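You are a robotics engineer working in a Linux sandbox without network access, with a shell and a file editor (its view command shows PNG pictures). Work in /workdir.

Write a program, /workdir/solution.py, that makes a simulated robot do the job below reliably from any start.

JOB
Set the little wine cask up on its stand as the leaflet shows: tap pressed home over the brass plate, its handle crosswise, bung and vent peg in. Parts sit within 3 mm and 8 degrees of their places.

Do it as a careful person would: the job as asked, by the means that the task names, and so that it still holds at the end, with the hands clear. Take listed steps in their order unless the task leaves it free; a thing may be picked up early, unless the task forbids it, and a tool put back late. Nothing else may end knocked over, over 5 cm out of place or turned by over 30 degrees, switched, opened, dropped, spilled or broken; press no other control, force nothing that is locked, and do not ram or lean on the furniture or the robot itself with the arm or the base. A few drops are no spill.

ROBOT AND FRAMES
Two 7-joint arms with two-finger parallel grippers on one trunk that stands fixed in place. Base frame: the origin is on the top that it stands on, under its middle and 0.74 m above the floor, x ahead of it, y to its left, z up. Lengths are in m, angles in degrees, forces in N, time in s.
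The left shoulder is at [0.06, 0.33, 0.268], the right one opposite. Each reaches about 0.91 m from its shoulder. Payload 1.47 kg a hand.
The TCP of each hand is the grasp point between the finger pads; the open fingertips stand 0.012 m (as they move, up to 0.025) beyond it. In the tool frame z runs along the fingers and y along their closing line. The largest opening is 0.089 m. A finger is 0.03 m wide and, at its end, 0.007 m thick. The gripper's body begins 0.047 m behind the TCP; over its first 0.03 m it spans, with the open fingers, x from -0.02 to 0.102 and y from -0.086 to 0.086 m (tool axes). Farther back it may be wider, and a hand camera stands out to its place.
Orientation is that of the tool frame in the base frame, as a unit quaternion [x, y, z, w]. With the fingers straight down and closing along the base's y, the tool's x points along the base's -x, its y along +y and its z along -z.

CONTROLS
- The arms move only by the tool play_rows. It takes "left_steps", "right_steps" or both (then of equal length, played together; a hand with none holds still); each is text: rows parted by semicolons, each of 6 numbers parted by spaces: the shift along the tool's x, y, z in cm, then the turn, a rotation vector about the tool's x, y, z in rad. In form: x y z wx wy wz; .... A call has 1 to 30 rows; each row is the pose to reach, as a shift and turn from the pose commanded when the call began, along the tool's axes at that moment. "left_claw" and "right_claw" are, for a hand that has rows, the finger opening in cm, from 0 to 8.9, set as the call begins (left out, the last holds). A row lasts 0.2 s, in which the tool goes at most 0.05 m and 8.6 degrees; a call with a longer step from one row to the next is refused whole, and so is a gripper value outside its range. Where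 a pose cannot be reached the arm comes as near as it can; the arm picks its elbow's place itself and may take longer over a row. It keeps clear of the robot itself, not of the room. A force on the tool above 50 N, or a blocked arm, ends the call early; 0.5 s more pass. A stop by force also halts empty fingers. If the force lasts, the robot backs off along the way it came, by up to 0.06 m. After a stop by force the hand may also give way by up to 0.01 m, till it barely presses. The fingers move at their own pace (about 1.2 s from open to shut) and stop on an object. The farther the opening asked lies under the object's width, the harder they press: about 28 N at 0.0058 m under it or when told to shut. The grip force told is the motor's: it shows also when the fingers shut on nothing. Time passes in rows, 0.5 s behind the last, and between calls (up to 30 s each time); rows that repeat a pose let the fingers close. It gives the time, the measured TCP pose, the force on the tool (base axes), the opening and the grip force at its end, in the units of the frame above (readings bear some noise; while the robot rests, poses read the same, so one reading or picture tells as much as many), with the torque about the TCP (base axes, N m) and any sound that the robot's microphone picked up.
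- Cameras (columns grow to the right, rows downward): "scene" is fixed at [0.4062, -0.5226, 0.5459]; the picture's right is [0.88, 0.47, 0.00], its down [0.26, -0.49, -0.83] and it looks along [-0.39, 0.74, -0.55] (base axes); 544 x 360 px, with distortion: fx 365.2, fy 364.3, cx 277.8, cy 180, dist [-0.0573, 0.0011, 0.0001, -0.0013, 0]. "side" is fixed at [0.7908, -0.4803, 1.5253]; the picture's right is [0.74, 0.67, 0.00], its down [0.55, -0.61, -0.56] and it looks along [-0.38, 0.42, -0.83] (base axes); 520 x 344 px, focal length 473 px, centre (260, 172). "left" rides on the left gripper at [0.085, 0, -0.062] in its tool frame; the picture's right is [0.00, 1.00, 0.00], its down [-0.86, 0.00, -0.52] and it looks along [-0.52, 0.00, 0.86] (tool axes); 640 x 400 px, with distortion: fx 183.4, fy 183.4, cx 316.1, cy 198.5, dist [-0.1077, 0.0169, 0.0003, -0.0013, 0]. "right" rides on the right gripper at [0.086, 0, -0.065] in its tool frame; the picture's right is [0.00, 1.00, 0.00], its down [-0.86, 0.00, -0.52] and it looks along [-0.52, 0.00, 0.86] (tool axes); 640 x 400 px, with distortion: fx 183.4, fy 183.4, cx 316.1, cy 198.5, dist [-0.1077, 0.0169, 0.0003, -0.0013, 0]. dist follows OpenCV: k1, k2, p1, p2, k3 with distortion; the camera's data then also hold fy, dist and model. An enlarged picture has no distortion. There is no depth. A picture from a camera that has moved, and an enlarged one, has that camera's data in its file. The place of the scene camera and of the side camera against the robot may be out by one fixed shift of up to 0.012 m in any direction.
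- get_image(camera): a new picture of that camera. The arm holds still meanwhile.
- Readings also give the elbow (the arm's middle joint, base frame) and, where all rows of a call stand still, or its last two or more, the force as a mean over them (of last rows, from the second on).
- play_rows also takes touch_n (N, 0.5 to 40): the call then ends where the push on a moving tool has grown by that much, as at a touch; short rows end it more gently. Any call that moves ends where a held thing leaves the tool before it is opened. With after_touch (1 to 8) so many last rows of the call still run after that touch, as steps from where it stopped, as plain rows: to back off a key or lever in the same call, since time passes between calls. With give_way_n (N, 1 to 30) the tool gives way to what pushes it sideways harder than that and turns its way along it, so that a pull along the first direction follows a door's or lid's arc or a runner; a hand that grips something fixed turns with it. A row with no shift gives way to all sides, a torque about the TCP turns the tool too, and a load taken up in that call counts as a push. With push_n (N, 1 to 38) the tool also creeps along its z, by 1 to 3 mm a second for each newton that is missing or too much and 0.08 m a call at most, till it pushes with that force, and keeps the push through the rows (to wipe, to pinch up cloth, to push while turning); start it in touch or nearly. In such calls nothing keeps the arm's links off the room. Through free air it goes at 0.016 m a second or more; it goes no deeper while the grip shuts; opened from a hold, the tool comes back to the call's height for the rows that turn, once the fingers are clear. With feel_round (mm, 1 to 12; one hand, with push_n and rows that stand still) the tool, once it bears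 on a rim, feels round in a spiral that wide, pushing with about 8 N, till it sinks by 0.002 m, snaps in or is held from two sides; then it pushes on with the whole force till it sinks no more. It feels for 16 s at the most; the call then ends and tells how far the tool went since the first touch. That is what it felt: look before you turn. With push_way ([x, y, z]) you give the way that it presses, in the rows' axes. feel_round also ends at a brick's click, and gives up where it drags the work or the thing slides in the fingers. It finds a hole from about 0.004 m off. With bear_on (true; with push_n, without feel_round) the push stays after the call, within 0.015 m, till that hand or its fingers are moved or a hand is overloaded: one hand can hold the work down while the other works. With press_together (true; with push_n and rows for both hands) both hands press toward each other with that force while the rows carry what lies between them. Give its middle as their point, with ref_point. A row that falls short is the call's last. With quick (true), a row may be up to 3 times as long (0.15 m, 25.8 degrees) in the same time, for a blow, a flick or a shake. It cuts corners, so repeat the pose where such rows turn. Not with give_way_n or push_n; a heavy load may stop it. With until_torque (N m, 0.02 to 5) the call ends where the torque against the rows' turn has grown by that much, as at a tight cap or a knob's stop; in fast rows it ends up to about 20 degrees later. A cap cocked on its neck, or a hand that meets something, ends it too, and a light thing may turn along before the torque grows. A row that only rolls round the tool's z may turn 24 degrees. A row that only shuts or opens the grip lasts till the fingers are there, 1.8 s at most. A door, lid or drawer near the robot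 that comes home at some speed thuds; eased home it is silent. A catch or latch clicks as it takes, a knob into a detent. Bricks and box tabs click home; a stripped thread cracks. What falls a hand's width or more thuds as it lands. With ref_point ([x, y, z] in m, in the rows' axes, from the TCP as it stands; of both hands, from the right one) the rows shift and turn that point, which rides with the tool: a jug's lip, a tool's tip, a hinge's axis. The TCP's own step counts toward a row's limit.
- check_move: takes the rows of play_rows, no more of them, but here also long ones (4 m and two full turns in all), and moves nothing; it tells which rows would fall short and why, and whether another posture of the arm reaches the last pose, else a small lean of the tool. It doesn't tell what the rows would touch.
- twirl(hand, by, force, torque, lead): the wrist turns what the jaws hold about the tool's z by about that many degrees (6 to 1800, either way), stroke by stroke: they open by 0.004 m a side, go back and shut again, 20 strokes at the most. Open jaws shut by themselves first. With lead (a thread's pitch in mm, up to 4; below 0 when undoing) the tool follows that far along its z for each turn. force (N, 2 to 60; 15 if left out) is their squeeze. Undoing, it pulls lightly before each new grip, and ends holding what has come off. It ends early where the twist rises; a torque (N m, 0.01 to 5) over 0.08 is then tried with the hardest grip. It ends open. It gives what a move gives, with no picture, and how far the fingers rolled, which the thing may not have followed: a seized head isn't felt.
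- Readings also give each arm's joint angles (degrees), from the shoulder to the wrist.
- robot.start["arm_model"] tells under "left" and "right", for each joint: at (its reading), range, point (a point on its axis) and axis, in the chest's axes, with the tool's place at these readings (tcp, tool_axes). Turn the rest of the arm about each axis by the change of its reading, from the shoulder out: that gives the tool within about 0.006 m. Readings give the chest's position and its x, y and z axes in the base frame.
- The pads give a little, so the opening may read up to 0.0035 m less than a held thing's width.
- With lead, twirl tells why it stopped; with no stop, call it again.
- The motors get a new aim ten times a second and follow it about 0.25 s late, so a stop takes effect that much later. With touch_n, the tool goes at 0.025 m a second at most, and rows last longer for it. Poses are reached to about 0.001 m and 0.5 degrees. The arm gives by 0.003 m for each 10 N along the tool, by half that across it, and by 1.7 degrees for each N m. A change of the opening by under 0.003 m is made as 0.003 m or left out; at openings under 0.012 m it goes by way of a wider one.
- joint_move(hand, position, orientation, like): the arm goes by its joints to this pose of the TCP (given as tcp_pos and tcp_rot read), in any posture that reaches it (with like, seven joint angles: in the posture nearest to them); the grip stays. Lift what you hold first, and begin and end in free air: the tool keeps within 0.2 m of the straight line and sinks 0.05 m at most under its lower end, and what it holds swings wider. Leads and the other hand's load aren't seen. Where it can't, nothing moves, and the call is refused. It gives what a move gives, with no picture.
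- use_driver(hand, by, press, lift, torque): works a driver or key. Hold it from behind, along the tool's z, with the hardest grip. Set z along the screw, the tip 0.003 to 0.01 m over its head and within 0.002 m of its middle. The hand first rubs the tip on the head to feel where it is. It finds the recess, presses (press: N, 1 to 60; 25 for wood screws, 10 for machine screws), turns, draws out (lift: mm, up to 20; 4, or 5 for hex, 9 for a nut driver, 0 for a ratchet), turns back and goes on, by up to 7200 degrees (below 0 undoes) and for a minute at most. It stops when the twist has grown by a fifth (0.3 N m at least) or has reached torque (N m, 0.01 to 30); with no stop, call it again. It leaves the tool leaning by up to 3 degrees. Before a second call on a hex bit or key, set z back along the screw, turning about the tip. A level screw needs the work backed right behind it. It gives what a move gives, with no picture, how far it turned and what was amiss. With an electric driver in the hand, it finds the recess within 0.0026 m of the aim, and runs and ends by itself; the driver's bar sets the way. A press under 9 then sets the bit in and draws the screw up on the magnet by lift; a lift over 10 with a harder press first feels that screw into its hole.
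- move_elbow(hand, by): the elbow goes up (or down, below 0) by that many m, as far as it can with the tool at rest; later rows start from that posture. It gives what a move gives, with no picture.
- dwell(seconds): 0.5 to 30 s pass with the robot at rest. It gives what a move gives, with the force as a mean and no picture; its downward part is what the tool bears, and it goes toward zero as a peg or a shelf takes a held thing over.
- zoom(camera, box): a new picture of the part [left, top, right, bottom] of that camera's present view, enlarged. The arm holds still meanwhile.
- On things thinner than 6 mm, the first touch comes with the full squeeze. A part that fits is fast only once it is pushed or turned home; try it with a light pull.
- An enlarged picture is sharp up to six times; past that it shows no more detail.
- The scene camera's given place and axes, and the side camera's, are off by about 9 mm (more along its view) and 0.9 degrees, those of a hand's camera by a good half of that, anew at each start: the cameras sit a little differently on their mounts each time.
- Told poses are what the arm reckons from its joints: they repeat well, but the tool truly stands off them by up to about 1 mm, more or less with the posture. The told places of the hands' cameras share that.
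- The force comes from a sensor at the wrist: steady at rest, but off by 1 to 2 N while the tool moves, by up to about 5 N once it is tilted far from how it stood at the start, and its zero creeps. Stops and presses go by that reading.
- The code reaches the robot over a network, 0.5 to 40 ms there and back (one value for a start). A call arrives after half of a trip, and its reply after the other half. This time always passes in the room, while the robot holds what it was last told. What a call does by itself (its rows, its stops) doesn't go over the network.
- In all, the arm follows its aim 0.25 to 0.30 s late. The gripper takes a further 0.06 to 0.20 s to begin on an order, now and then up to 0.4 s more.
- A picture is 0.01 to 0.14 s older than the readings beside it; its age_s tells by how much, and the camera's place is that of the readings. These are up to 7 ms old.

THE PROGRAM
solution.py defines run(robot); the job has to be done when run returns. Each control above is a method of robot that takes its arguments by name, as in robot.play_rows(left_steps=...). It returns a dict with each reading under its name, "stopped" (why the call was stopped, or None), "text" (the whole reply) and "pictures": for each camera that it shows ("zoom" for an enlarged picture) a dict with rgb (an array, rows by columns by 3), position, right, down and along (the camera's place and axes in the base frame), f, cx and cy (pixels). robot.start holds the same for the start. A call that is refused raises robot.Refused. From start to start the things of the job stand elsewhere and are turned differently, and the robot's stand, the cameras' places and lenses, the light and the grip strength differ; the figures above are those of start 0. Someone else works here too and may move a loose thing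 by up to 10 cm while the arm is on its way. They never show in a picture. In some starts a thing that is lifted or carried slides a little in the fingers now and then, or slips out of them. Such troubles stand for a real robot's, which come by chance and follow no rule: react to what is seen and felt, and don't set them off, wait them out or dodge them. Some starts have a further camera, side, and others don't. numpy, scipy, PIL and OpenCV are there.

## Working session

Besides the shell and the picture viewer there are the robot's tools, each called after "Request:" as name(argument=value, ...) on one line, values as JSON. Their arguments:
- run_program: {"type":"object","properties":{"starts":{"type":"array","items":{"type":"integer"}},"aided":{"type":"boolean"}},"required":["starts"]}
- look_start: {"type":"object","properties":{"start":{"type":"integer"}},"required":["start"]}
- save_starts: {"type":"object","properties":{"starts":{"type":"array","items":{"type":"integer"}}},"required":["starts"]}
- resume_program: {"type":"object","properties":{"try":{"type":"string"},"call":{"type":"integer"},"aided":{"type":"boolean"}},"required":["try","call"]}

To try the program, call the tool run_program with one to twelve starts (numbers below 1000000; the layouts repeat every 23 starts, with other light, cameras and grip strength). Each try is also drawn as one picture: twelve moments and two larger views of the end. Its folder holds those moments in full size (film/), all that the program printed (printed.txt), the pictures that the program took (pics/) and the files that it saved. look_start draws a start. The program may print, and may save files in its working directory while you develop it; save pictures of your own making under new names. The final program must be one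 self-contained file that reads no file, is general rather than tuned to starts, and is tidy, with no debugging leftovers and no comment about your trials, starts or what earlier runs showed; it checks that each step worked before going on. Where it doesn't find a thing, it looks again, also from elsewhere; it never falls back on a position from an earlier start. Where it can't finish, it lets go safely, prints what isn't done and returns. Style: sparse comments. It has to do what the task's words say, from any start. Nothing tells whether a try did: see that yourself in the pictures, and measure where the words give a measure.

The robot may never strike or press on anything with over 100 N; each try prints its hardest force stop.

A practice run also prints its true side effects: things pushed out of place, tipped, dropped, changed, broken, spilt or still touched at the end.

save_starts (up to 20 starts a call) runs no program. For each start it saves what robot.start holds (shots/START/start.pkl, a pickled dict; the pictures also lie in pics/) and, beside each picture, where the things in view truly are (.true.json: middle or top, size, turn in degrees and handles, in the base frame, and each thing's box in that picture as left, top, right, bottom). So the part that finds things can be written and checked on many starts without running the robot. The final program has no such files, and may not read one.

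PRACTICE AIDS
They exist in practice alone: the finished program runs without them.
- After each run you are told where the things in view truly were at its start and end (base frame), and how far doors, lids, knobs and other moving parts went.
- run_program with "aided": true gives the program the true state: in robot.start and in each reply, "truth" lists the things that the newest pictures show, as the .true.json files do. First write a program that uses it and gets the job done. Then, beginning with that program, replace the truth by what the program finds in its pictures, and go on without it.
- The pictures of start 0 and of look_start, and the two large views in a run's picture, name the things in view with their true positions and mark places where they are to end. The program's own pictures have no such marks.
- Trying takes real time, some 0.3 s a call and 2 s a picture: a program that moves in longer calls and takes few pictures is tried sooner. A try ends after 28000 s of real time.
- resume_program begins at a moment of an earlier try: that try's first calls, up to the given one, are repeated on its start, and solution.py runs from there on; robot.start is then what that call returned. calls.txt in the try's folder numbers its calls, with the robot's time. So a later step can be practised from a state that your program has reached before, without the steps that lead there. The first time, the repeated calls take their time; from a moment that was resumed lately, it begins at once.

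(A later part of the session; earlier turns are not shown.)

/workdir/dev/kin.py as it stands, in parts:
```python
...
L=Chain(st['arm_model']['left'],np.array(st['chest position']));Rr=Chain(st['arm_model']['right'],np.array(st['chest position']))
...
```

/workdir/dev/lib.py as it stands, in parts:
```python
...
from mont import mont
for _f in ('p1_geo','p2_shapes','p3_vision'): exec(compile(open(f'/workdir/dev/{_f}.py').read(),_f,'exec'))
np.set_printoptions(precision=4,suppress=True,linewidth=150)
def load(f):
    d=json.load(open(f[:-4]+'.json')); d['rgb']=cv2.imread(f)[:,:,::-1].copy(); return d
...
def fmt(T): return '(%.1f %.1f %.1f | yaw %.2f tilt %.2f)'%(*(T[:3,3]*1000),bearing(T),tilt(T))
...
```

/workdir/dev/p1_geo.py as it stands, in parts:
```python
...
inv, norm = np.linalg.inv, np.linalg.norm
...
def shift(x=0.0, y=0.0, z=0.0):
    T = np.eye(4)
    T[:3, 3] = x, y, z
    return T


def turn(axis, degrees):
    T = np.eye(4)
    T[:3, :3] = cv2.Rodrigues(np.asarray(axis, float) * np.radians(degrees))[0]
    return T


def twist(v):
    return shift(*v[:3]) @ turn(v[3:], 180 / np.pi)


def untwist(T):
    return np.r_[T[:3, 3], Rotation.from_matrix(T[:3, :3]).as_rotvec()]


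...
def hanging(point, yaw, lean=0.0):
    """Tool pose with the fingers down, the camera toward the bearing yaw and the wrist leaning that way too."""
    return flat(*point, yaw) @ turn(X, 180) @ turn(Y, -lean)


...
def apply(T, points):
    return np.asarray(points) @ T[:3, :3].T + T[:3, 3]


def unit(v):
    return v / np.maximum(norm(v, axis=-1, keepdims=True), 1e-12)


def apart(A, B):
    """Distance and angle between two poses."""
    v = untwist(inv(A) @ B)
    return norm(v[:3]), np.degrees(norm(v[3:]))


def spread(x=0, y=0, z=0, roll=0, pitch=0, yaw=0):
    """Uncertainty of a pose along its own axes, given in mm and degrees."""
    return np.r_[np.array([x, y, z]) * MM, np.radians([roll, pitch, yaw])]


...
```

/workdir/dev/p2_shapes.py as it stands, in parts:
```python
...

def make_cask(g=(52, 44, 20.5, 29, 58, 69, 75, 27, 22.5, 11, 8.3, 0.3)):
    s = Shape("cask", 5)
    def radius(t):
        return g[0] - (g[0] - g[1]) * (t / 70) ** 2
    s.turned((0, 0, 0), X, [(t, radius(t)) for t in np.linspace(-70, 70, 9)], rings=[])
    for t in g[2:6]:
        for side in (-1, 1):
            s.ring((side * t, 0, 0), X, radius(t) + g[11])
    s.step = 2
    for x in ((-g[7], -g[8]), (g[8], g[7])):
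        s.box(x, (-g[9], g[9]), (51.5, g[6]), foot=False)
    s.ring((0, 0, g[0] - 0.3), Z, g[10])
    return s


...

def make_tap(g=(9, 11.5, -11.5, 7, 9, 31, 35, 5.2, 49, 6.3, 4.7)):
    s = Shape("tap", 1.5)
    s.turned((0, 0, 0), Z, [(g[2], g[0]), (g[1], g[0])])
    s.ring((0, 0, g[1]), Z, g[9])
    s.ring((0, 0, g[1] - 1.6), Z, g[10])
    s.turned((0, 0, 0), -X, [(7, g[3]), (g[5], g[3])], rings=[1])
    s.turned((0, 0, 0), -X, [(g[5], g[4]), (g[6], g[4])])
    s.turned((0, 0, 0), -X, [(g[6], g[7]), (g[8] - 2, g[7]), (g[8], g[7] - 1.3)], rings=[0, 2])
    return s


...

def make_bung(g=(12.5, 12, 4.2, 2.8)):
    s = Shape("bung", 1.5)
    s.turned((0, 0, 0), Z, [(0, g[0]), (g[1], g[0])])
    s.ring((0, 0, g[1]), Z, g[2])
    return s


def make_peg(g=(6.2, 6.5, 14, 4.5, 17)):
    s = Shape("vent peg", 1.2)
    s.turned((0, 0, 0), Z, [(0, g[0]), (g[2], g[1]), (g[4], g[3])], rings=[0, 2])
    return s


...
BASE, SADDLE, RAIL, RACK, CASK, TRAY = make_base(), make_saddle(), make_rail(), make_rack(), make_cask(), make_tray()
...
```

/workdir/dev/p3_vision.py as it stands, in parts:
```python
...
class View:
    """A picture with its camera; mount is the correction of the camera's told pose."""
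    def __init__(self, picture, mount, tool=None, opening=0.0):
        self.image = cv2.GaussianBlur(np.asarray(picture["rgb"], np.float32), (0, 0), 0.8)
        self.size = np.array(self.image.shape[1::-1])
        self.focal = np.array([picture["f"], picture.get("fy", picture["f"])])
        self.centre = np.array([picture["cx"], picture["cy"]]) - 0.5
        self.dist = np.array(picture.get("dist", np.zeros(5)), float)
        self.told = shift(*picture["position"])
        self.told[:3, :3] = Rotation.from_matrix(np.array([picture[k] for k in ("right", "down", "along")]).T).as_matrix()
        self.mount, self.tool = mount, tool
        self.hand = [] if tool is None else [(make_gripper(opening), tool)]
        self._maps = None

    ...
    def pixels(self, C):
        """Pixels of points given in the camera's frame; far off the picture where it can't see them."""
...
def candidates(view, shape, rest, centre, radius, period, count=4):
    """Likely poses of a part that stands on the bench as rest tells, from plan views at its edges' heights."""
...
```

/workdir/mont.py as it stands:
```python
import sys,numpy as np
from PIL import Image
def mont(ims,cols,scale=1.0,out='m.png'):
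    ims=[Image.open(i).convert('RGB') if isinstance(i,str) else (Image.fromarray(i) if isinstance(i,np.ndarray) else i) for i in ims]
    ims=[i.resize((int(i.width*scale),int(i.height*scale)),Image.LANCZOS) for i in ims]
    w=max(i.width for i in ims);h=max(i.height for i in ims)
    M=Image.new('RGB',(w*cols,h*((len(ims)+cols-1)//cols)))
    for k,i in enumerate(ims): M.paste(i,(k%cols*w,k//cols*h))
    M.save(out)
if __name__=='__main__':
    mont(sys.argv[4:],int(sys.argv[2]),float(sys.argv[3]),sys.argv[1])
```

View /workdir/start0/pics/000_side.png

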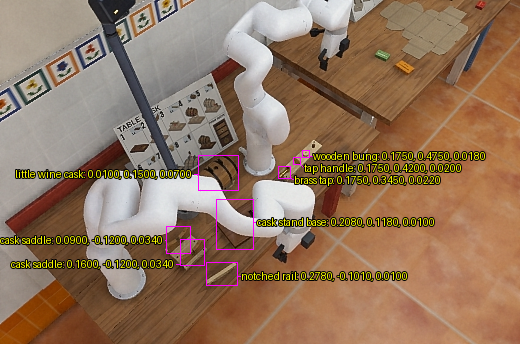

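```bash
cd /workdir && ls runs/006_start6/pics/*.png | xargs -n1 basename | tr '\n' ' '; echo; ls runs/007_start0/pics/*.png | xargs -n1 basename | tr '\n' ' '; echo; ls runs/008_start0/pics/*.png | xargs -n1 basename | tr '\n' ' '; echo; ls runs/007_start0 shots/0 shots/0/pics; cat shots/0/pics/*side.true.json | head -150; cat runs/007_start0/calls.txt | head -70
```

```text
000_left.png 000_right.png 000_scene.png 000_side.png 002_right.png 003_zoom.png 004_zoom.png 005_zoom.png 006_zoom.png 008_right.png 009_zoom.png 010_zoom.png 013_right.png 014_zoom.png 015_zoom.png 016_zoom.png 017_zoom.png 019_right.png 020_zoom.png 021_zoom.png 023_right.png 024_zoom.png 025_zoom.png 026_zoom.png 027_zoom.png 030_right.png 031_zoom.png 032_zoom.png 034_right.png 035_zoom.png 036_zoom.png 037_zoom.png 038_zoom.png 041_right.png 042_zoom.png 043_zoom.png 045_right.png 046_zoom.png 047_zoom.png 051_right.png 052_zoom.png 053_zoom.png 054_zoom.png 055_zoom.png 057_right.png 058_zoom.png 059_zoom.png 061_right.png 064_right.png 065_zoom.png 066_zoom.png 068_right.png 070_right.png 071_zoom.png 072_zoom.png 074_right.png 076_right.png 077_zoom.png 078_zoom.png 080_right.png 081_zoom.png 082_zoom.png 083_zoom.png 
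000_left.png 000_right.png 000_scene.png 000_side.png 005_left.png 006_zoom.png 008_left.png 009_zoom.png 012_left.png 013_zoom.png 015_left.png 016_zoom.png 019_left.png 020_zoom.png 025_left.png 026_zoom.png 027_zoom.png 029_left.png 030_zoom.png 032_left.png 033_zoom.png 041_left.png 042_zoom.png 043_zoom.png 045_left.png 046_zoom.png 047_zoom.png 050_left.png 051_zoom.png 052_zoom.png 054_left.png 055_zoom.png 056_zoom.png 058_left.png 059_zoom.png 060_zoom.png 064_right.png 065_zoom.png 067_right.png 068_zoom.png 071_right.png 072_zoom.png 074_right.png 075_zoom.png 077_right.png 078_zoom.png 079_zoom.png 
000_left.png 000_right.png 000_scene.png 000_side.png 
runs/007_start0:
calls.txt
film
film.png
pics
printed.txt
solution.py

shots/0:
pics
start.pkl

shots/0/pics:
000_left.json
000_left.png
000_left.true.json
000_right.json
000_right.png
000_right.true.json
000_scene.json
000_scene.png
000_scene.true.json
000_side.json
000_side.png
000_side.true.json
{"time_s": 0.0, "things": [{"name": "cask stand base", "centre": [0.208, 0.118, 0.01], "size": [0.22, 0.12, 0.02], "yaw": 80.0, "tilt": 0, "foot_top_z": [0.0, 0.02], "box": [216, 199, 253, 249]}, {"name": "cask saddle", "centre": [0.16, -0.12, 0.034], "size": [0.092, 0.012, 0.068], "yaw": 90.0, "tilt": 0, "foot_top_z": [0.0, 0.068], "box": [180, 239, 204, 265]}, {"name": "cask saddle", "centre": [0.09, -0.12, 0.034], "size": [0.092, 0.012, 0.068], "yaw": 90.0, "tilt": 0, "foot_top_z": [0.0, 0.068], "box": [166, 226, 190, 253]}, {"name": "notched rail", "centre": [0.278, -0.101, 0.01], "size": [0.116, 0.012, 0.02], "yaw": 78.0, "tilt": 0, "foot_top_z": [0.0, 0.02], "box": [206, 262, 237, 285]}, {"name": "little wine cask", "centre": [0.01, 0.15, 0.07], "size": [0.103, 0.127, 0.14], "yaw": 180.0, "tilt": 90, "foot_top_z":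 [0.006, 0.133], "box": [198, 155, 238, 190]}, {"name": "tap handle", "centre": [0.175, 0.42, 0.02], "size": [0.03, 0.014, 0.036], "yaw": -180.0, "tilt": 0, "foot_top_z": [0.002, 0.038], "box": [293, 157, 300, 164]}, {"name": "wooden bung", "centre": [0.175, 0.475, 0.018], "size": [0.025, 0.025, 0.025], "yaw": 90.0, "tilt": 0, "foot_top_z": [0.005, 0.03], "box": [302, 150, 309, 157]}, {"name": "vent peg", "centre": [0.175, 0.525, 0.019], "size": [0.013, 0.013, 0.032], "yaw": 90.0, "tilt": 0, "foot_top_z": [0.003, 0.035]}, {"name": "brass tap", "centre": [0.175, 0.345, 0.022], "size": [0.018, 0.042, 0.058], "yaw": -180.0, "tilt": 92, "foot_top_z": [0.0, 0.044], "box": [278, 166, 290, 178]}]}1 3.5 s joint_move
2 9.3 s joint_move
3 10.7 s joint_move
4 10.7 s get_image
5 10.7 s zoom
6 12.8 s joint_move
7 12.9 s get_image
8 12.9 s zoom
9 15.1 s joint_move
10 15.1 s get_image
11 15.1 s zoom
12 17.2 s joint_move
13 17.2 s get_image
14 17.2 s zoom
15 21.8 s joint_move
16 21.8 s get_image
17 21.8 s zoom
18 24.4 s joint_move
19 25.9 s joint_move
20 26.9 s joint_move
21 26.9 s get_image
22 26.9 s zoom
23 27.0 s zoom
24 27.1 s get_image
25 27.1 s zoom
26 27.2 s get_image
27 27.2 s zoom
28 28.7 s play_rows
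29 28.7 s check_move
30 28.7 s check_move
31 28.8 s check_move
32 30.1 s play_rows
33 33.4 s joint_move
34 33.5 s get_image
35 33.5 s zoom
36 33.5 s zoom
37 35.6 s joint_move
38 35.6 s get_image
39 35.7 s zoom
40 35.7 s zoom
41 40.6 s joint_move
42 40.6 s get_image
43 40.6 s zoom
44 40.6 s zoom
45 42.1 s joint_move
46 42.1 s get_image
47 42.1 s zoom
48 42.2 s zoom
49 43.9 s joint_move
50 43.9 s get_image
51 43.9 s zoom
52 43.9 s zoom
53 46.2 s joint_move
54 48.5 s joint_move
55 48.5 s get_image
56 48.6 s zoom
57 51.1 s joint_move
58 51.1 s get_image
59 51.2 s zoom
60 53.5 s joint_move
61 53.6 s get_image
62 53.6 s zoom
63 57.8 s joint_move
64 57.8 s get_image
65 57.9 s zoom
66 58.2 s get_image
67 58.2 s zoom
68 58.2 s zoom
69 58.2 s check_move
70 59.3 s joint_move
```

```bash
cd /workdir && python3 mont.py m.png 3 0.8 runs/006_start6/pics/{002_right,008_right,013_right,034_right,057_right,058_zoom,070_right,071_zoom,077_zoom}.png; python3 mont.py m2.png 3 0.8 runs/007_start0/pics/{005_left,025_left,026_zoom,029_left,030_zoom,042_zoom,043_zoom,046_zoom,047_zoom}.png
```

```text
(no output)
```

View /workdir/m.png

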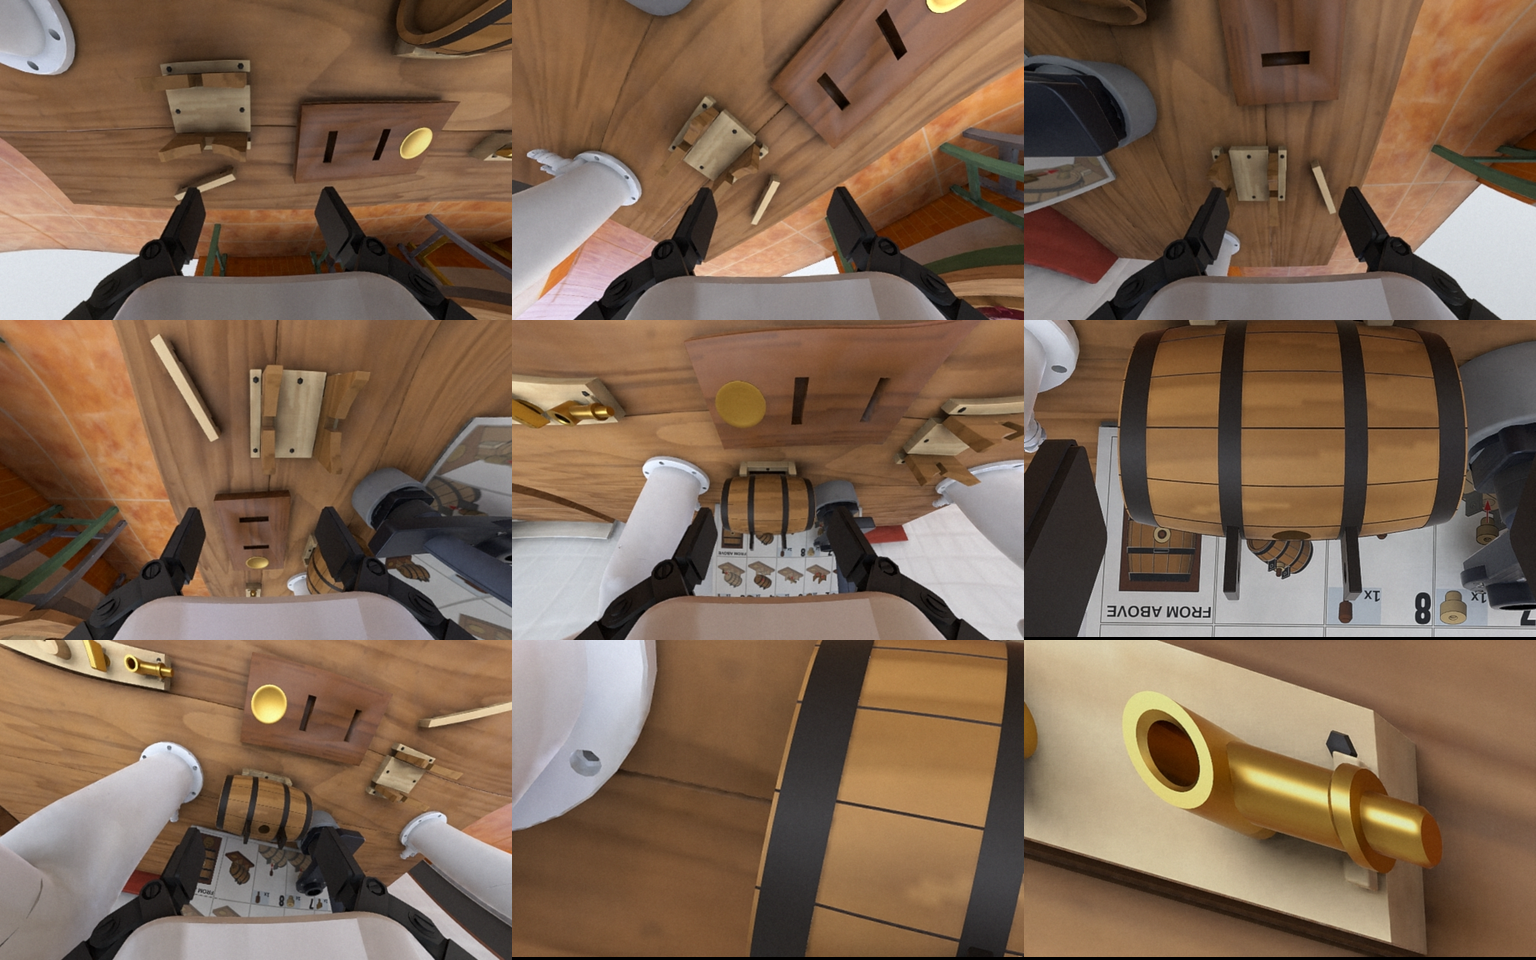

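View /workdir/m2.png

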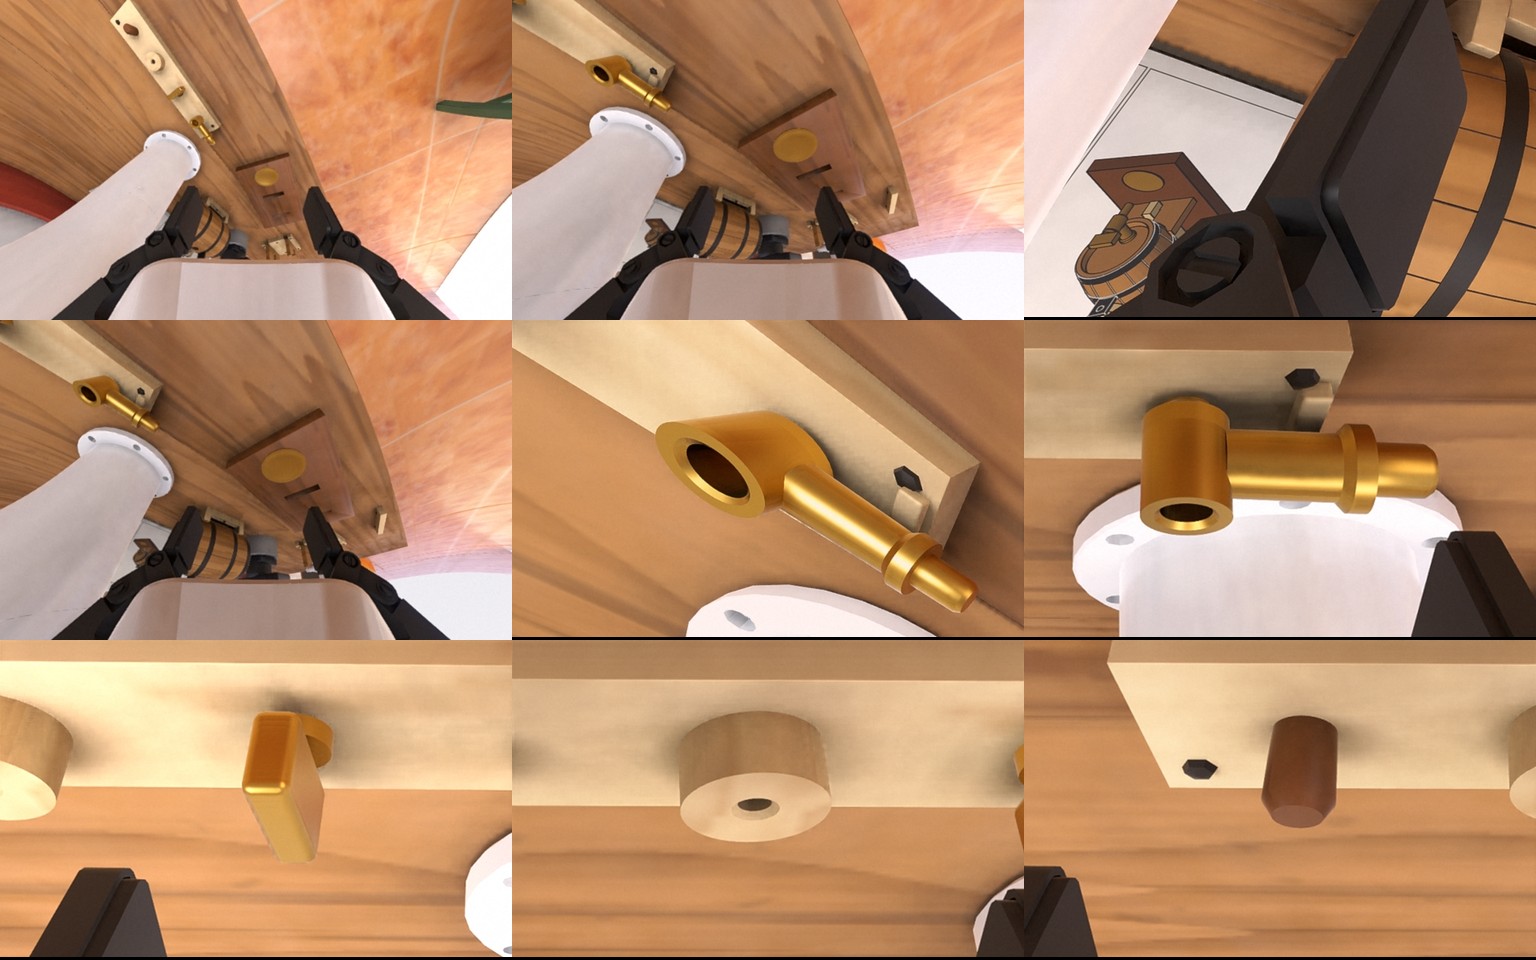

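```bash
cd /workdir && python3 - <<'E'
import re
s=open('dev/p2_shapes.py').read()
s=s.replace("g=(52, 44, 20.5, 29, 58, 69, 75, 27, 22.5, 11, 8.3, 0.3)","g=(52, 44.2, 20, 29.1, 58, 69.2, 75, 27, 22, 10.6, 8.37, 0.01)")
s=s.replace("g=(9, 11.5, -11.5, 7, 9, 31, 35, 5.2, 49, 6.3, 4.7)","g=(9, 12, -10, 7, 9, 32, 36, 5.5, 49, 6.15, 4.7)")
s=s.replace("g=(12.5, 12, 4.2, 2.8)","g=(13, 12, 4.1, 2.8)").replace("g=(6.2, 6.5, 14, 4.5, 17)","g=(5.9, 6.5, 14, 4.5, 17)")
open('dev/p2_shapes.py','w').write(s)
E
cat > dev/t2.py <<'E'
from lib import *
import pickle
# global search on start pictures (right camera) for base / rail / saddles
for n in range(0,23):
    st=pickle.load(open(f'/workdir/shots/{n}/start.pkl','rb'))
    tr={}
    for f in glob.glob(f'/workdir/shots/{n}/pics/*.true.json'):
        for t in json.load(open(f))['things']: tr[t['name']]=t
    p=st['pictures']['right']; mount=np.eye(4)
    tool=shift(*st['right_tcp_pos']); tool[:3,:3]=Rotation.from_quat(st['right_tcp_rot']).as_matrix()
    v=View(p,mount,tool,.0888)
    t0=time.time()
    c=candidates(v,BASE,np.eye(4),(.22,.13),.16,360)
    t1=time.time()
    r=[fit([v],BASE,T,spread(3,3,8,.5,.5,2)) for T in c]
    t2=time.time()
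    k=int(np.argmax([m for T,m in r]))
    b=tr['cask stand base']
    print(n,np.round(tool[:3,3],2),b['centre'][:2],b['yaw'],'|',k,fmt(r[k][0]),np.round([m for T,m in r],2),'%.1f %.1f'%(t1-t0,t2-t1))
E
cd dev && python3 t2.py
```

```text
0 [0.46 0.03 0.28] [0.208, 0.118] 80.0 | 0 (314.1 290.1 2.0 | yaw -90.12 tilt 0.04) [0.52 0.5  0.52 0.48] 0.4 0.2
1 [0.38 0.07 0.34] [0.199, 0.127] 115.0 | 0 (199.5 126.9 -6.2 | yaw 114.74 tilt 0.04) [0.86 0.67 0.62 0.6 ] 0.4 0.2
2 [0.39 0.05 0.34] [0.239, 0.109] 117.0 | 0 (233.2 120.0 -3.7 | yaw 116.73 tilt 0.14) [0.92 0.69 0.9  0.52] 0.4 0.1
3 [0.39 0.06 0.32] [0.241, 0.168] 62.0 | 0 (238.5 172.7 5.8 | yaw 61.55 tilt 0.07) [0.89 0.78 0.61 0.61] 0.3 0.1
4 [0.46 0.04 0.26] [0.174, 0.126] 83.0 | 0 (362.0 265.6 0.3 | yaw 0.34 tilt 0.07) [0.55 0.41 0.51 0.52] 0.4 0.2
5 [0.39 0.06 0.34] [0.228, 0.136] 78.0 | 0 (237.1 141.3 -1.3 | yaw 77.85 tilt 0.01) [0.83 0.69 0.55 0.56] 0.4 0.1
6 [0.39 0.05 0.3 ] [0.22, 0.105] 94.0 | 0 (219.6 110.6 -3.4 | yaw 93.62 tilt 0.03) [0.9  0.73 0.89 0.57] 0.4 0.2
7 [0.39 0.04 0.29] [0.222, 0.122] 77.0 | 0 (226.5 120.7 -2.7 | yaw 76.13 tilt 0.03) [0.9  0.73 0.75 0.53] 0.4 0.2
8 [0.46 0.03 0.35] [0.184, 0.103] 110.0 | 0 (380.0 117.8 3.9 | yaw -89.84 tilt 0.04) [0.46 0.41 0.42 0.45] 0.4 0.1
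9 [0.46 0.01 0.3 ] [0.267, 0.157] 85.0 | 0 (271.8 161.1 1.4 | yaw 83.83 tilt 0.16) [0.93 0.75 0.79 0.93] 0.3 0.1
10 [0.46 0.04 0.27] [0.262, 0.165] 76.0 | 0 (262.3 167.2 -2.6 | yaw 75.68 tilt 0.11) [0.94 0.63 0.48 0.54] 0.4 0.1
11 [0.39 0.04 0.29] [0.161, 0.104] 84.0 | 0 (304.0 158.9 5.8 | yaw -0.52 tilt 0.02) [0.49 0.49 0.45 0.42] 0.4 0.1
12 [0.46 0.03 0.25] [0.244, 0.121] 72.0 | 0 (365.9 32.0 -5.1 | yaw -0.31 tilt 0.04) [0.48 0.48 0.46 0.46] 0.4 0.1
13 [0.39 0.05 0.3 ] [0.225, 0.113] 75.0 | 0 (219.7 116.6 -1.1 | yaw 75.03 tilt 0.06) [0.91 0.76 0.64 0.89] 0.4 0.1
14 [0.46 0.08 0.28] [0.168, 0.109] 78.0 | 2 (335.5 179.5 -3.9 | yaw -81.84 tilt 0.01) [0.41 0.39 0.41 0.37] 0.4 0.1
15 [0.52 0.01 0.27] [0.212, 0.127] 88.0 | 3 (381.3 140.0 0.3 | yaw 0.24 tilt 0.03) [0.51 0.49 0.5  0.53] 0.4 0.2
16 [0.39 0.04 0.35] [0.205, 0.171] 84.0 | 0 (200.4 170.7 1.5 | yaw 84.40 tilt 0.07) [0.92 0.73 0.88 0.58] 0.4 0.1
17 [0.46 0.03 0.26] [0.253, 0.151] 75.0 | 0 (251.6 152.7 1.1 | yaw 75.26 tilt 0.05) [0.94 0.46 0.44 0.44] 0.3 0.2
18 [0.39 0.07 0.33] [0.257, 0.161] 107.0 | 0 (263.8 156.9 -2.7 | yaw 106.83 tilt 0.07) [0.8  0.66 0.69 0.48] 0.4 0.2
19 [0.46 0.02 0.3 ] [0.204, 0.174] 92.0 | 3 (312.8 283.8 -15.8 | yaw -89.79 tilt 0.12) [0.45 0.44 0.45 0.45] 0.4 0.2
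20 [0.39 0.05 0.28] [0.204, 0.129] 79.0 | 0 (207.3 129.3 -9.6 | yaw 78.23 tilt 0.14) [0.91 0.74 0.54 0.52] 0.4 0.1
21 [0.46 0.02 0.33] [0.213, 0.175] 103.0 | 0 (272.4 19.1 -2.9 | yaw -88.96 tilt 0.02) [0.52 0.45 0.47 0.48] 0.4 0.1
22 [0.46 0.01 0.26] [0.254, 0.187] 92.0 | 0 (257.5 182.4 -8.9 | yaw 92.27 tilt 0.31) [0.9  0.55 0.47 0.49] 0.4 0.2
```

```bash
cd /workdir && cat > dev/p4_arm.py <<'E'


POSTURES = {"right": (30, 5, 50, 120, 0, 58, 40), "left": (0, -10, -20, 160, 155, -35, -80)}
POSTURE_WEIGHTS = np.array([0.2, 0.3, 1, 0.2, 0.5, 0.2, 0.02]) * 0.02


class Arm:
    """One arm with its gripper and hand camera."""

    def __init__(self, robot, side, readings):
        self.robot, self.side, self.readings = robot, side, readings
        model, chest = readings["arm_model"][side], np.array(readings["chest position"])
        self.zero, self.limits = np.array(model["at"]), np.array(model["range"]).T
        self.joints = list(zip(chest + model["point"], unit(np.array(model["axis"]))))
        self.home = frame(chest + model["tcp"], model["tool_axes"])
        self.mount = np.eye(4)
        self.lens = View(readings["pictures"][side], self.mount)
        self.rig = inv(self.pose) @ self.lens.told

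    def read(self, name):
        return np.array(self.readings[f"{self.side}_{name}"], float)

    @property
    def pose(self):
        return frame(self.read("tcp_pos"), Rotation.from_quat(self.read("tcp_rot")).as_matrix().T)

    @property
    def opening(self):
        return float(self.read("opening"))

    def call(self, control, **args):
        reply = getattr(self.robot, control)(**args)
        self.readings.update(reply)
        return reply

    def forward(self, angles):
        T = np.eye(4)
        for (point, axis), angle in zip(self.joints, angles - self.zero):
            T = T @ shift(*point) @ turn(axis, angle) @ shift(*-point)
        return T @ self.home

    def posture(self, T):
        """Joint angles for a tool pose, close to this arm's working posture."""
        usual = np.array(POSTURES[self.side], float)

        def misfit(q):
            v = untwist(inv(T) @ self.forward(q))
            room = np.minimum(q - self.limits[0], self.limits[1] - q)
            return np.r_[3000 * v[:3], 1000 * v[3:], POSTURE_WEIGHTS * (q - usual), 0.2 * np.maximum(0, 14 - room)]
        return least_squares(misfit, usual, bounds=self.limits, x_scale=30, max_nfev=200).x

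    def travel(self, T):
        """Through free air, by the joints."""
        self.call("joint_move", hand=self.side, position=T[:3, 3].tolist(), like=self.posture(T).tolist(),
                  orientation=Rotation.from_matrix(T[:3, :3]).as_quat().tolist())

    def play(self, rows, opening=None, **options):
        options[f"{self.side}_steps"] = ";".join(" ".join(f"{v:.5f}" for v in row * (100, 100, 100, 1, 1, 1)) for row in rows)
        if opening is not None:
            options[f"{self.side}_claw"] = 100 * opening
        return self.call("play_rows", **options)

    def move(self, T, step=0.02, rest=1, **options):
        """In a straight line, at most step a row."""
        v = untwist(inv(self.pose) @ T)
        n = int(max(1, min(30 - rest, np.ceil(max(norm(v[:3]) / step, np.degrees(norm(v[3:])) / 6)))))
        return self.play([v * min(1, k / n) for k in range(1, n + rest + 1)], **options)

    def grip(self, opening):
        self.play([np.zeros(6)] * 2, opening)

    def look(self):
        return View(self.call("get_image", camera=self.side)["pictures"][self.side], self.mount, self.pose, self.opening)

    def close_up(self, points, margin=0.006):
        """An enlarged picture of these points."""
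        C = apply(inv(self.pose @ self.rig @ self.mount), points)
        size, uv = self.lens.size, np.clip(self.lens.pixels(C[C[:, 2] > 0.02]), 0, self.lens.size)
        if not len(uv):
            return self.look()
        half = (uv.max(0) - uv.min(0)) / 2 + margin * self.lens.focal / np.median(C[:, 2])
        half = size * np.clip(max(half / size), 1 / 12, 0.5)
        middle = np.clip((uv.max(0) + uv.min(0)) / 2, half, size - half)
        box = np.clip(np.r_[middle - half, middle + half], 0, np.r_[size, size]).tolist()
        return View(self.call("zoom", camera=self.side, box=box)["pictures"]["zoom"], self.mount, self.pose, self.opening)
E
python3 - <<'E'
s=open('/workdir/dev/p1_geo.py').read()
s=s.replace('''def twist(v):''','''def frame(origin, axes):
    T = shift(*origin)
    T[:3, :3] = Rotation.from_matrix(np.array(axes).T).as_matrix()
    return T


def twist(v):''')
open('/workdir/dev/p1_geo.py','w').write(s)
s=open('/workdir/dev/p3_vision.py').read()
s=s.replace('''        self.told = shift(*picture["position"])
        self.told[:3, :3] = Rotation.from_matrix(np.array([picture[k] for k in ("right", "down", "along")]).T).as_matrix()
''','''        self.told = frame(picture["position"], [picture[k] for k in ("right", "down", "along")])
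''')
open('/workdir/dev/p3_vision.py','w').write(s)
s=open('/workdir/dev/lib.py').read()
s=s.replace("'p3_vision')","'p3_vision','p4_arm')")
open('/workdir/dev/lib.py','w').write(s)
E
cat > dev/t3.py <<'E'
from lib import *
import pickle
st=pickle.load(open('/workdir/shots/0/start.pkl','rb'))
def links(a,q):
    T=np.eye(4);P=[];A=[]
    for (p,ax),an in zip(a.joints,q-a.zero):
        P.append(apply(T,p));A.append(T[:3,:3]@ax)
        T=T@shift(*p)@turn(ax,an)@shift(*-p)
    f0=P[4]-A[4]*np.sign(A[4]@(P[4]-P[3]))*0.3425
    ch=[P[1],P[2],P[3],f0,P[4],P[6],(T@a.home)[:3,3]]
    return np.vstack([u+np.linspace(0,1,8)[:,None]*(v-u) for u,v in zip(ch,ch[1:])]),P
if __name__=='__main__':
  print(st['arm_model']['right']['range'])
  a=Arm(None,'right',dict(st))
  for p,yaw,lean in [((.09,-.12,.05),90,0),((.09,-.12,.05),-90,0),((.21,-.12,.05),90,0),((.21,-.12,.05),-90,0),((.3,-.1,.03),90,0),((.3,-.1,.03),-90,0),((.2,.08,.06),0,0),((.2,.08,.06),180,0),((.2,.18,.06),-28,0),((.01,.15,.133),0,0),((.01,.15,.22),0,0),((.06,.15,.22),0,0),((.2,.12,.18),0,0),((.2,0,.25),0,0),((.2,0,.25),90,0),((.2,0,.25),180,0),((.35,-.2,.25),0,0),((.2,.02,.08),-90,45),((.2,.02,.08),90,-45)]:
    T=hanging(p,yaw,lean);t=time.time();q=a.posture(T);L,P=links(a,q)
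    d=np.hypot(L[:,0]-(0.025-0.18*L[:,2]),L[:,1]+.005).min()
    print(p,yaw,lean,q.round(0),np.round(apart(T,a.forward(q)),4),'pole %.3f'%d,'elbow',P[3].round(2),'%.2fs'%(time.time()-t))
E
cd dev && python3 t3.py
```

```text
[[-175.0, 175.0], [-116.0, 118.0], [-175.0, 175.0], [-3.0, 181.0], [-175.0, 175.0], [-95.0, 178.0], [-175.0, 175.0]]
(0.09, -0.12, 0.05) 90 0 [ 25. -85.  79. 173.  79.  87. -58.] [0.     0.0007] pole 0.137 elbow [-0.23 -0.41  0.3 ] 0.33s
(0.09, -0.12, 0.05) -90 0 [ 25. -85.  79. 173.  79.  86. 122.] [0.     0.0007] pole 0.137 elbow [-0.23 -0.41  0.3 ] 0.11s
(0.21, -0.12, 0.05) 90 0 [  9. -29.  56. 169.  43.  37. -65.] [0.     0.0002] pole 0.215 elbow [-0.06 -0.31  0.54] 0.13s
(0.21, -0.12, 0.05) -90 0 [  9. -29.  56. 169.  43.  37. 115.] [0.     0.0002] pole 0.215 elbow [-0.06 -0.31  0.54] 0.10s
(0.3, -0.1, 0.03) 90 0 [ -5.  -1.  49. 157.   1.  23. -47.] [0. 0.] pole 0.296 elbow [ 0.09 -0.29  0.56] 0.04s
(0.3, -0.1, 0.03) -90 0 [ -5.  -1.  49. 157.   1.  23. 133.] [0. 0.] pole 0.296 elbow [ 0.09 -0.29  0.56] 0.03s
(0.2, 0.08, 0.06) 0 0 [ 24.  15.  47. 136. -18.  36.  85.] [0. 0.] pole 0.204 elbow [ 0.14 -0.25  0.54] 0.08s
(0.2, 0.08, 0.06) 180 0 [ 14.  18.  57. 135. -26.  37. -90.] [0.     0.0013] pole 0.204 elbow [ 0.17 -0.26  0.54] 0.37s
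(0.2, 0.18, 0.06) -28 0 [ 35.  32.  43. 113. -30.  46. 123.] [0. 0.] pole 0.257 elbow [ 0.19 -0.19  0.5 ] 0.19s
(0.01, 0.15, 0.133) 0 0 [ 49.  14.  49. 122. -14.  50. 106.] [0. 0.] pole 0.101 elbow [ 0.1  -0.23  0.54] 0.04s
(0.01, 0.15, 0.22) 0 0 [ -7. -41.  86. 112.  42.  76.  65.] [0.     0.0001] pole 0.002 elbow [-0.12 -0.26  0.49] 0.37s
(0.06, 0.15, 0.22) 0 0 [-12. -39.  86. 113.  40.  75.  60.] [0. 0.] pole 0.039 elbow [-0.11 -0.24  0.5 ] 0.35s
(0.2, 0.12, 0.18) 0 0 [ 24.   5.  50. 121.  -5.  56.  76.] [0. 0.] pole 0.226 elbow [ 0.1  -0.27  0.56] 0.03s
(0.2, 0, 0.25) 0 0 [ 17. -32.  43. 134.  22.  72.  47.] [0. 0.] pole 0.195 elbow [-0.07 -0.33  0.54] 0.07s
(0.2, 0, 0.25) 90 0 [ 17. -32.  43. 134.  22.  72. -43.] [0. 0.] pole 0.195 elbow [-0.07 -0.33  0.54] 0.19s
(0.2, 0, 0.25) 180 0 [-34.  55. 122. 132. -44.  87. -73.] [0.     0.0001] pole 0.220 elbow [ 0.27 -0.42  0.46] 0.15s
(0.35, -0.2, 0.25) 0 0 [-23. -41.  38. 141.  25.  75.   1.] [0. 0.] pole 0.200 elbow [-0.07 -0.24  0.52] 0.16s
(0.2, 0.02, 0.08) -90 45 [ 15. -13.  52. 161. 125.  30.  42.] [0.     0.0001] pole 0.191 elbow [ 0.01 -0.3   0.56] 0.03s
(0.2, 0.02, 0.08) 90 -45 [  7.  13.  34. 170. -42. -41.  -9.] [0.     0.0003] pole 0.191 elbow [ 0.17 -0.29  0.54] 0.13s
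```

```bash
cd /workdir && cat > dev/t4.py <<'E'
from t3 import *
import sys
def post(a,T,usual,w,m=4):
    usual=np.array(usual,float)
    def misfit(q):
        v=untwist(inv(T)@a.forward(q))
        room=np.minimum(q-a.limits[0],a.limits[1]-q)
        return np.r_[3000*v[:3],1000*v[3:],np.array(w)*0.02*(q-usual),0.2*np.maximum(0,m-room)]
    return least_squares(misfit,usual,bounds=a.limits,x_scale=30,max_nfev=200).x
a=Arm(None,'right',dict(st))
for usual,w in (((50,0,30,130,0,58,40),(.3,.3,.3,.1,1,.1,.02)),((30,0,30,140,-165,-45,-100),(.3,.3,.3,.1,1,.1,.02))):
  print(usual)
  for p,yaw,lean in [((.09,-.12,.05),90,0),((.09,-.12,.12),90,0),((.09,-.12,.05),-90,0),((.14,-.12,.05),90,0),((.21,-.12,.05),90,0),((.3,-.1,.03),90,0),((.22,-.17,.03),90,0),((.2,.08,.06),0,0),((.2,.08,.06),180,0),((.2,.18,.06),-28,0),((.01,.15,.133),0,0),((.01,.15,.22),0,0),((.06,.15,.22),0,0),((.2,.12,.18),0,0),((.2,0,.25),0,0),((.2,0,.25),90,0),((.2,0,.25),180,0),((.35,-.2,.25),0,0),((.2,.02,.08),-90,45),((.2,.02,.08),90,-45)]:
    T=hanging(p,yaw,lean);t=time.time();q=post(a,T,usual,w);L,P=links(a,q)
    d=np.hypot(L[:,0]-(0.025-0.18*L[:,2]),L[:,1]+.005).min()
    print(p,yaw,lean,q.round(0),np.round(apart(T,a.forward(q)),3),'pole %.3f'%d,'elbow',P[3].round(2),'%.2fs'%(time.time()-t))
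E
cd dev && python3 t4.py; grep -h "q \[" ../runs/006_start6/printed.txt | cut -c1-220 | head -20
```

```text
(50, 0, 30, 130, 0, 58, 40)
(0.09, -0.12, 0.05) 90 0 [ 75. -33.  11. 180.  11.  33. -15.] [0. 0.] pole 0.137 elbow [ 0.02 -0.44  0.54] 0.22s
(0.09, -0.12, 0.12) 90 0 [ 78. -50.   5. 174.   4.  56. -11.] [0. 0.] pole 0.144 elbow [ 0.02 -0.52  0.5 ] 0.17s
(0.09, -0.12, 0.05) -90 0 [ 75. -33.  11. 180.  11.  33. 165.] [0. 0.] pole 0.137 elbow [ 0.02 -0.44  0.54] 0.32s
(0.14, -0.12, 0.05) 90 0 [ 66. -29.   4. 178.   4.  31. -23.] [0. 0.] pole 0.169 elbow [ 0.02 -0.42  0.55] 0.15s
(0.21, -0.12, 0.05) 90 0 [ 51. -20.   5. 171.   3.  28. -38.] [0. 0.] pole 0.226 elbow [ 0.03 -0.37  0.56] 0.06s
(0.3, -0.1, 0.03) 90 0 [ 32.  -0.  12. 157.   0.  23. -46.] [0. 0.] pole 0.296 elbow [ 0.1  -0.29  0.56] 0.04s
(0.22, -0.17, 0.03) 90 0 [ 43. -21.   3. 178.   3.  24. -47.] [0. 0.] pole 0.260 elbow [ 0.02 -0.37  0.56] 0.10s
(0.2, 0.08, 0.06) 0 0 [ 55.  10.  16. 136.  -5.  34.  75.] [0. 0.] pole 0.204 elbow [ 0.11 -0.24  0.55] 0.07s
(0.2, 0.08, 0.06) 180 0 [  42.   11.   29.  136.  -10.   34. -102.] [0.    0.001] pole 0.204 elbow [ 0.12 -0.24  0.55] 0.35s
(0.2, 0.18, 0.06) -28 0 [ 67.  25.   8. 114.  -5.  41. 106.] [0. 0.] pole 0.215 elbow [ 0.12 -0.17  0.51] 0.08s
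(0.01, 0.15, 0.133) 0 0 [ 69.  10.  28. 122.  -6.  49. 101.] [0. 0.] pole 0.091 elbow [ 0.07 -0.23  0.55] 0.13s
(0.01, 0.15, 0.22) 0 0 [ 60.   4.  37. 115.  -2.  62.  98.] [0. 0.] pole 0.097 elbow [ 0.06 -0.26  0.56] 0.08s
(0.06, 0.15, 0.22) 0 0 [ 56.   3.  34. 115.  -2.  62.  91.] [0. 0.] pole 0.131 elbow [ 0.07 -0.26  0.56] 0.08s
(0.2, 0.12, 0.18) 0 0 [ 48.   4.  26. 121.  -2.  55.  74.] [0. 0.] pole 0.220 elbow [ 0.09 -0.27  0.56] 0.04s
(0.2, 0, 0.25) 0 0 [ 54. -23.  11. 135.   5.  67.  63.] [0. 0.] pole 0.220 elbow [ 0.01 -0.38  0.56] 0.14s
(0.2, 0, 0.25) 90 0 [ 55. -23.  11. 135.   5.  67. -27.] [0. 0.] pole 0.220 elbow [ 0.01 -0.38  0.56] 0.10s
(0.2, 0, 0.25) 180 0 [  55.  -23.   11.  135.    5.   67. -117.] [0. 0.] pole 0.220 elbow [ 0.01 -0.38  0.56] 0.20s
(0.35, -0.2, 0.25) 0 0 [ 24. -31.  -0. 142.  -0.  69.  24.] [0. 0.] pole 0.335 elbow [-0.04 -0.37  0.55] 0.04s
(0.2, 0.02, 0.08) -90 45 [ -0. -23.  68. 163. 123.  38.  50.] [0. 0.] pole 0.191 elbow [-0.04 -0.28  0.55] 0.40s
(0.2, 0.02, 0.08) 90 -45 [-29.  31.  78. 174.  -6. -33. -45.] [0.    0.001] pole 0.191 elbow [ 0.22 -0.36  0.51] 0.57s
(30, 0, 30, 140, -165, -45, -100)
(0.09, -0.12, 0.05) 90 0 [   4.   -7.   92.  152. -175.  -28. -175.] [0.039 6.091] pole 0.074 elbow [ 0.02 -0.28  0.56] 0.05s
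(0.09, -0.12, 0.12) 90 0 [  63.  -13.   32.  149. -175.  -42. -175.] [0.045 6.004] pole 0.083 elbow [ 0.02 -0.34  0.56] 0.04s
(0.09, -0.12, 0.05) -90 0 [ -14.   -9.   89.  152. -162.  -30.  -31.] [0. 0.] pole 0.137 elbow [ 0.03 -0.27  0.56] 0.11s
(0.14, -0.12, 0.05) 90 0 [  -5.  -10.   97.  152. -175.  -26. -175.] [ 0.066 10.416] pole 0.084 elbow [ 0.01 -0.27  0.56] 0.05s
(0.21, -0.12, 0.05) 90 0 [ -21.  -15.  109.  152. -175.  -22. -175.] [ 0.1   16.719] pole 0.098 elbow [-0.01 -0.25  0.55] 0.06s
(0.3, -0.1, 0.03) 90 0 [ -52.  -28.  131.  143. -175.  -16. -175.] [ 0.125 25.312] pole 0.104 elbow [-0.01 -0.17  0.51] 0.06s
(0.22, -0.17, 0.03) 90 0 [ -10.  -16.  101.  163. -175.  -14. -175.] [ 0.104 16.847] pole 0.125 elbow [-0.02 -0.26  0.55] 0.06s
(0.2, 0.08, 0.06) 0 0 [  79.   34.  -12.  100. -171.  -47. -117.] [0. 0.] pole 0.204 elbow [ 0.11 -0.13  0.48] 0.08s
(0.2, 0.08, 0.06) 180 0 [  79.   34.  -12.  100. -171.  -47.   63.] [0. 0.] pole 0.204 elbow [ 0.11 -0.13  0.48] 0.39s
(0.2, 0.18, 0.06) -28 0 [  79.   54.  -10.   65. -171.  -62.  -83.] [0. 0.] pole 0.177 elbow [ 0.12 -0.07  0.4 ] 0.05s
(0.01, 0.15, 0.133) 0 0 [ 104.   38.  -13.   80. -171.  -63.  -91.] [0. 0.] pole 0.073 elbow [ 0.02 -0.11  0.47] 0.04s
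(0.01, 0.15, 0.22) 0 0 [ 105.   35.  -15.   71. -171.  -75.  -90.] [0. 0.] pole 0.080 elbow [ 0.02 -0.12  0.48] 0.09s
(0.06, 0.15, 0.22) 0 0 [  99.   34.  -16.   72. -171.  -75.  -96.] [0. 0.] pole 0.113 elbow [ 0.04 -0.12  0.48] 0.19s
(0.2, 0.12, 0.18) 0 0 [  82.   33.  -15.   80. -171.  -68. -114.] [0. 0.] pole 0.199 elbow [ 0.1  -0.13  0.49] 0.05s
(0.2, 0, 0.25) 0 0 [ -49.  -22.   98.  106. -157.  -72. -137.] [0. 0.] pole 0.186 elbow [ 0.02 -0.21  0.54] 0.44s
(0.2, 0, 0.25) 90 0 [ -55.   -8.  134.  107. -175.  -67. -175.] [ 0.097 17.619] pole 0.127 elbow [ 0.05 -0.25  0.55] 0.05s
(0.2, 0, 0.25) 180 0 [ -49.  -22.   98.  106. -157.  -72.   42.] [0. 0.] pole 0.186 elbow [ 0.02 -0.21  0.54] 0.23s
(0.35, -0.2, 0.25) 0 0 [ -64.   -8.   81.  114. -171.  -67. -166.] [0. 0.] pole 0.310 elbow [ 0.09 -0.28  0.56] 0.05s
(0.2, 0.02, 0.08) -90 45 [  97.   23.  -55.  166.  -56.  -59. -164.] [0. 0.] pole 0.191 elbow [ 0.09 -0.18  0.53] 0.35s
(0.2, 0.02, 0.08) 90 -45 [  23.  -14.   64.  161. -175.   21. -175.] [ 0.067 14.322] pole 0.115 elbow [-0.   -0.31  0.56] 0.05s
 right 2.4 [0.2203, -0.0607, 0.1296] [0.0, 1.0, 0.0, 0.0] F [0.0, 0.0, 0.1] op 0.0888 0.0 q [50.4, -22.6, 9.1, 156.4, 4.9, 46.0, -124.6] None
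 right 4.6 [0.2196, -0.0597, 0.1299] [0.382, 0.924, -0.001, -0.001] F [-0.2, -0.1, 0.5] op 0.0888 0.0 q [43.1, -23.1, 16.8, 156.1, 9.0, 46.5, -82.8] None
 right 6.8 [0.2204, -0.0598, 0.1304] [0.707, 0.707, 0.002, 0.0] F [-0.3, -0.1, 0.0] op 0.0888 0.1 q [35.6, -24.4, 24.5, 156.1, 13.6, 46.8, -41.2] None
 right 9.0 [0.2201, -0.0604, 0.1293] [0.923, 0.384, 0.001, 0.001] F [-0.3, -0.3, 0.1] op 0.0888 0.1 q [27.7, -25.9, 32.5, 155.9, 18.4, 47.8, -0.1] None
 right 11.2 [0.2196, -0.0598, 0.1306] [1.0, -0.002, 0.0, 0.0] F [-0.2, -0.2, 0.1] op 0.0888 0.1 q [19.7, -28.7, 40.7, 155.3, 24.1, 49.8, 40.8] None
 right 13.4 [0.2201, -0.0594, 0.1301] [0.923, -0.384, -0.001, 0.0] F [0.1, -0.2, 0.2] op 0.0888 0.0 q [11.4, -32.2, 48.8, 154.6, 30.6, 52.2, 80.6] None
 right 15.7 [0.2205, -0.0605, 0.1296] [0.708, -0.707, -0.001, 0.0] F [-0.3, -0.2, 0.1] op 0.0888 0.0 q [2.6, -38.6, 56.7, 154.0, 38.9, 56.5, 118.5] None
 right 19.1 [0.2395, -0.1205, 0.0903] [0.977, 0.001, -0.215, 0.0] F [0.0, 0.8, -0.7] op 0.0888 0.1 q [7.5, -9.3, 31.1, 149.7, 22.5, 60.7, 22.2] None
 right 20.9 [0.3402, -0.148, 0.0597] [0.93, 0.206, -0.296, 0.067] F [0.3, 1.2, -1.3] op 0.0888 0.1 q [5.4, 20.7, 26.4, 123.8, -4.6, 72.9, 10.9] None
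 right 24.8 [0.1698, 0.1059, 0.1003] [1.0, 0.0, 0.0, 0.0] F [-0.1, -0.3, 0.2] op 0.0888 0.1 q [18.4, 13.6, 58.2, 130.8, -16.9, 43.2, 88.3] None
 right 26.6 [0.1904, 0.1492, 0.1401] [0.976, 0.002, -0.216, -0.003] F [0.2, 0.9, -0.8] op 0.0888 0.2 q [13.4, 31.2, 59.4, 110.4, -3.3, 61.1, 72.3] None
 right 28.4 [0.1898, 0.1501, 0.2001] [1.0, -0.001, -0.002, 0.002] F [-0.3, -0.1, 0.2] op 0.0888 0.1 q [19.1, 13.0, 59.4, 113.0, -12.5, 61.1, 84.2] None
 right 30.2 [0.0398, 0.15, 0.1993] [1.0, -0.002, 0.001, -0.002] F [0.0, -0.2, 0.2] op 0.0888 0.0 q [29.9, 8.2, 64.9, 117.5, -8.9, 59.2, 99.3] None
 right 31.4 [0.1162, 0.1743, 0.1994] [0.993, 0.122, 0.0, -0.001] F [-0.1, -0.1, 0.2] op 0.0888 0.0 q [25.8, 17.5, 63.3, 110.9, -17.6, 62.1, 82.5] None
 right 32.2 [0.1157, 0.1741, 0.1994] [0.993, 0.121, 0.001, -0.001] F [-0.2, -0.2, 0.2] op 0.0888 0.0 q [25.8, 17.3, 63.3, 111.0, -17.6, 62.0, 82.6] None
 right 33.0 [0.1157, 0.1741, 0.1994] [0.993, 0.121, 0.001, -0.002] F [-0.2, -0.1, 0.2] op 0.0888 0.1 q [25.8, 17.3, 63.3, 111.0, -17.6, 62.0, 82.6] None
 right 33.7 [0.1157, 0.1741, 0.1994] [0.993, 0.121, 0.001, -0.002] F [-0.3, -0.2, 0.1] op 0.0888 0.1 q [25.8, 17.3, 63.3, 111.0, -17.6, 62.0, 82.6] None
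 right 34.5 [0.1157, 0.1741, 0.1994] [0.993, 0.121, 0.001, -0.002] F [-0.2, -0.2, 0.2] op 0.0888 0.1 q [25.8, 17.3, 63.3, 111.0, -17.6, 62.0, 82.6] None
```

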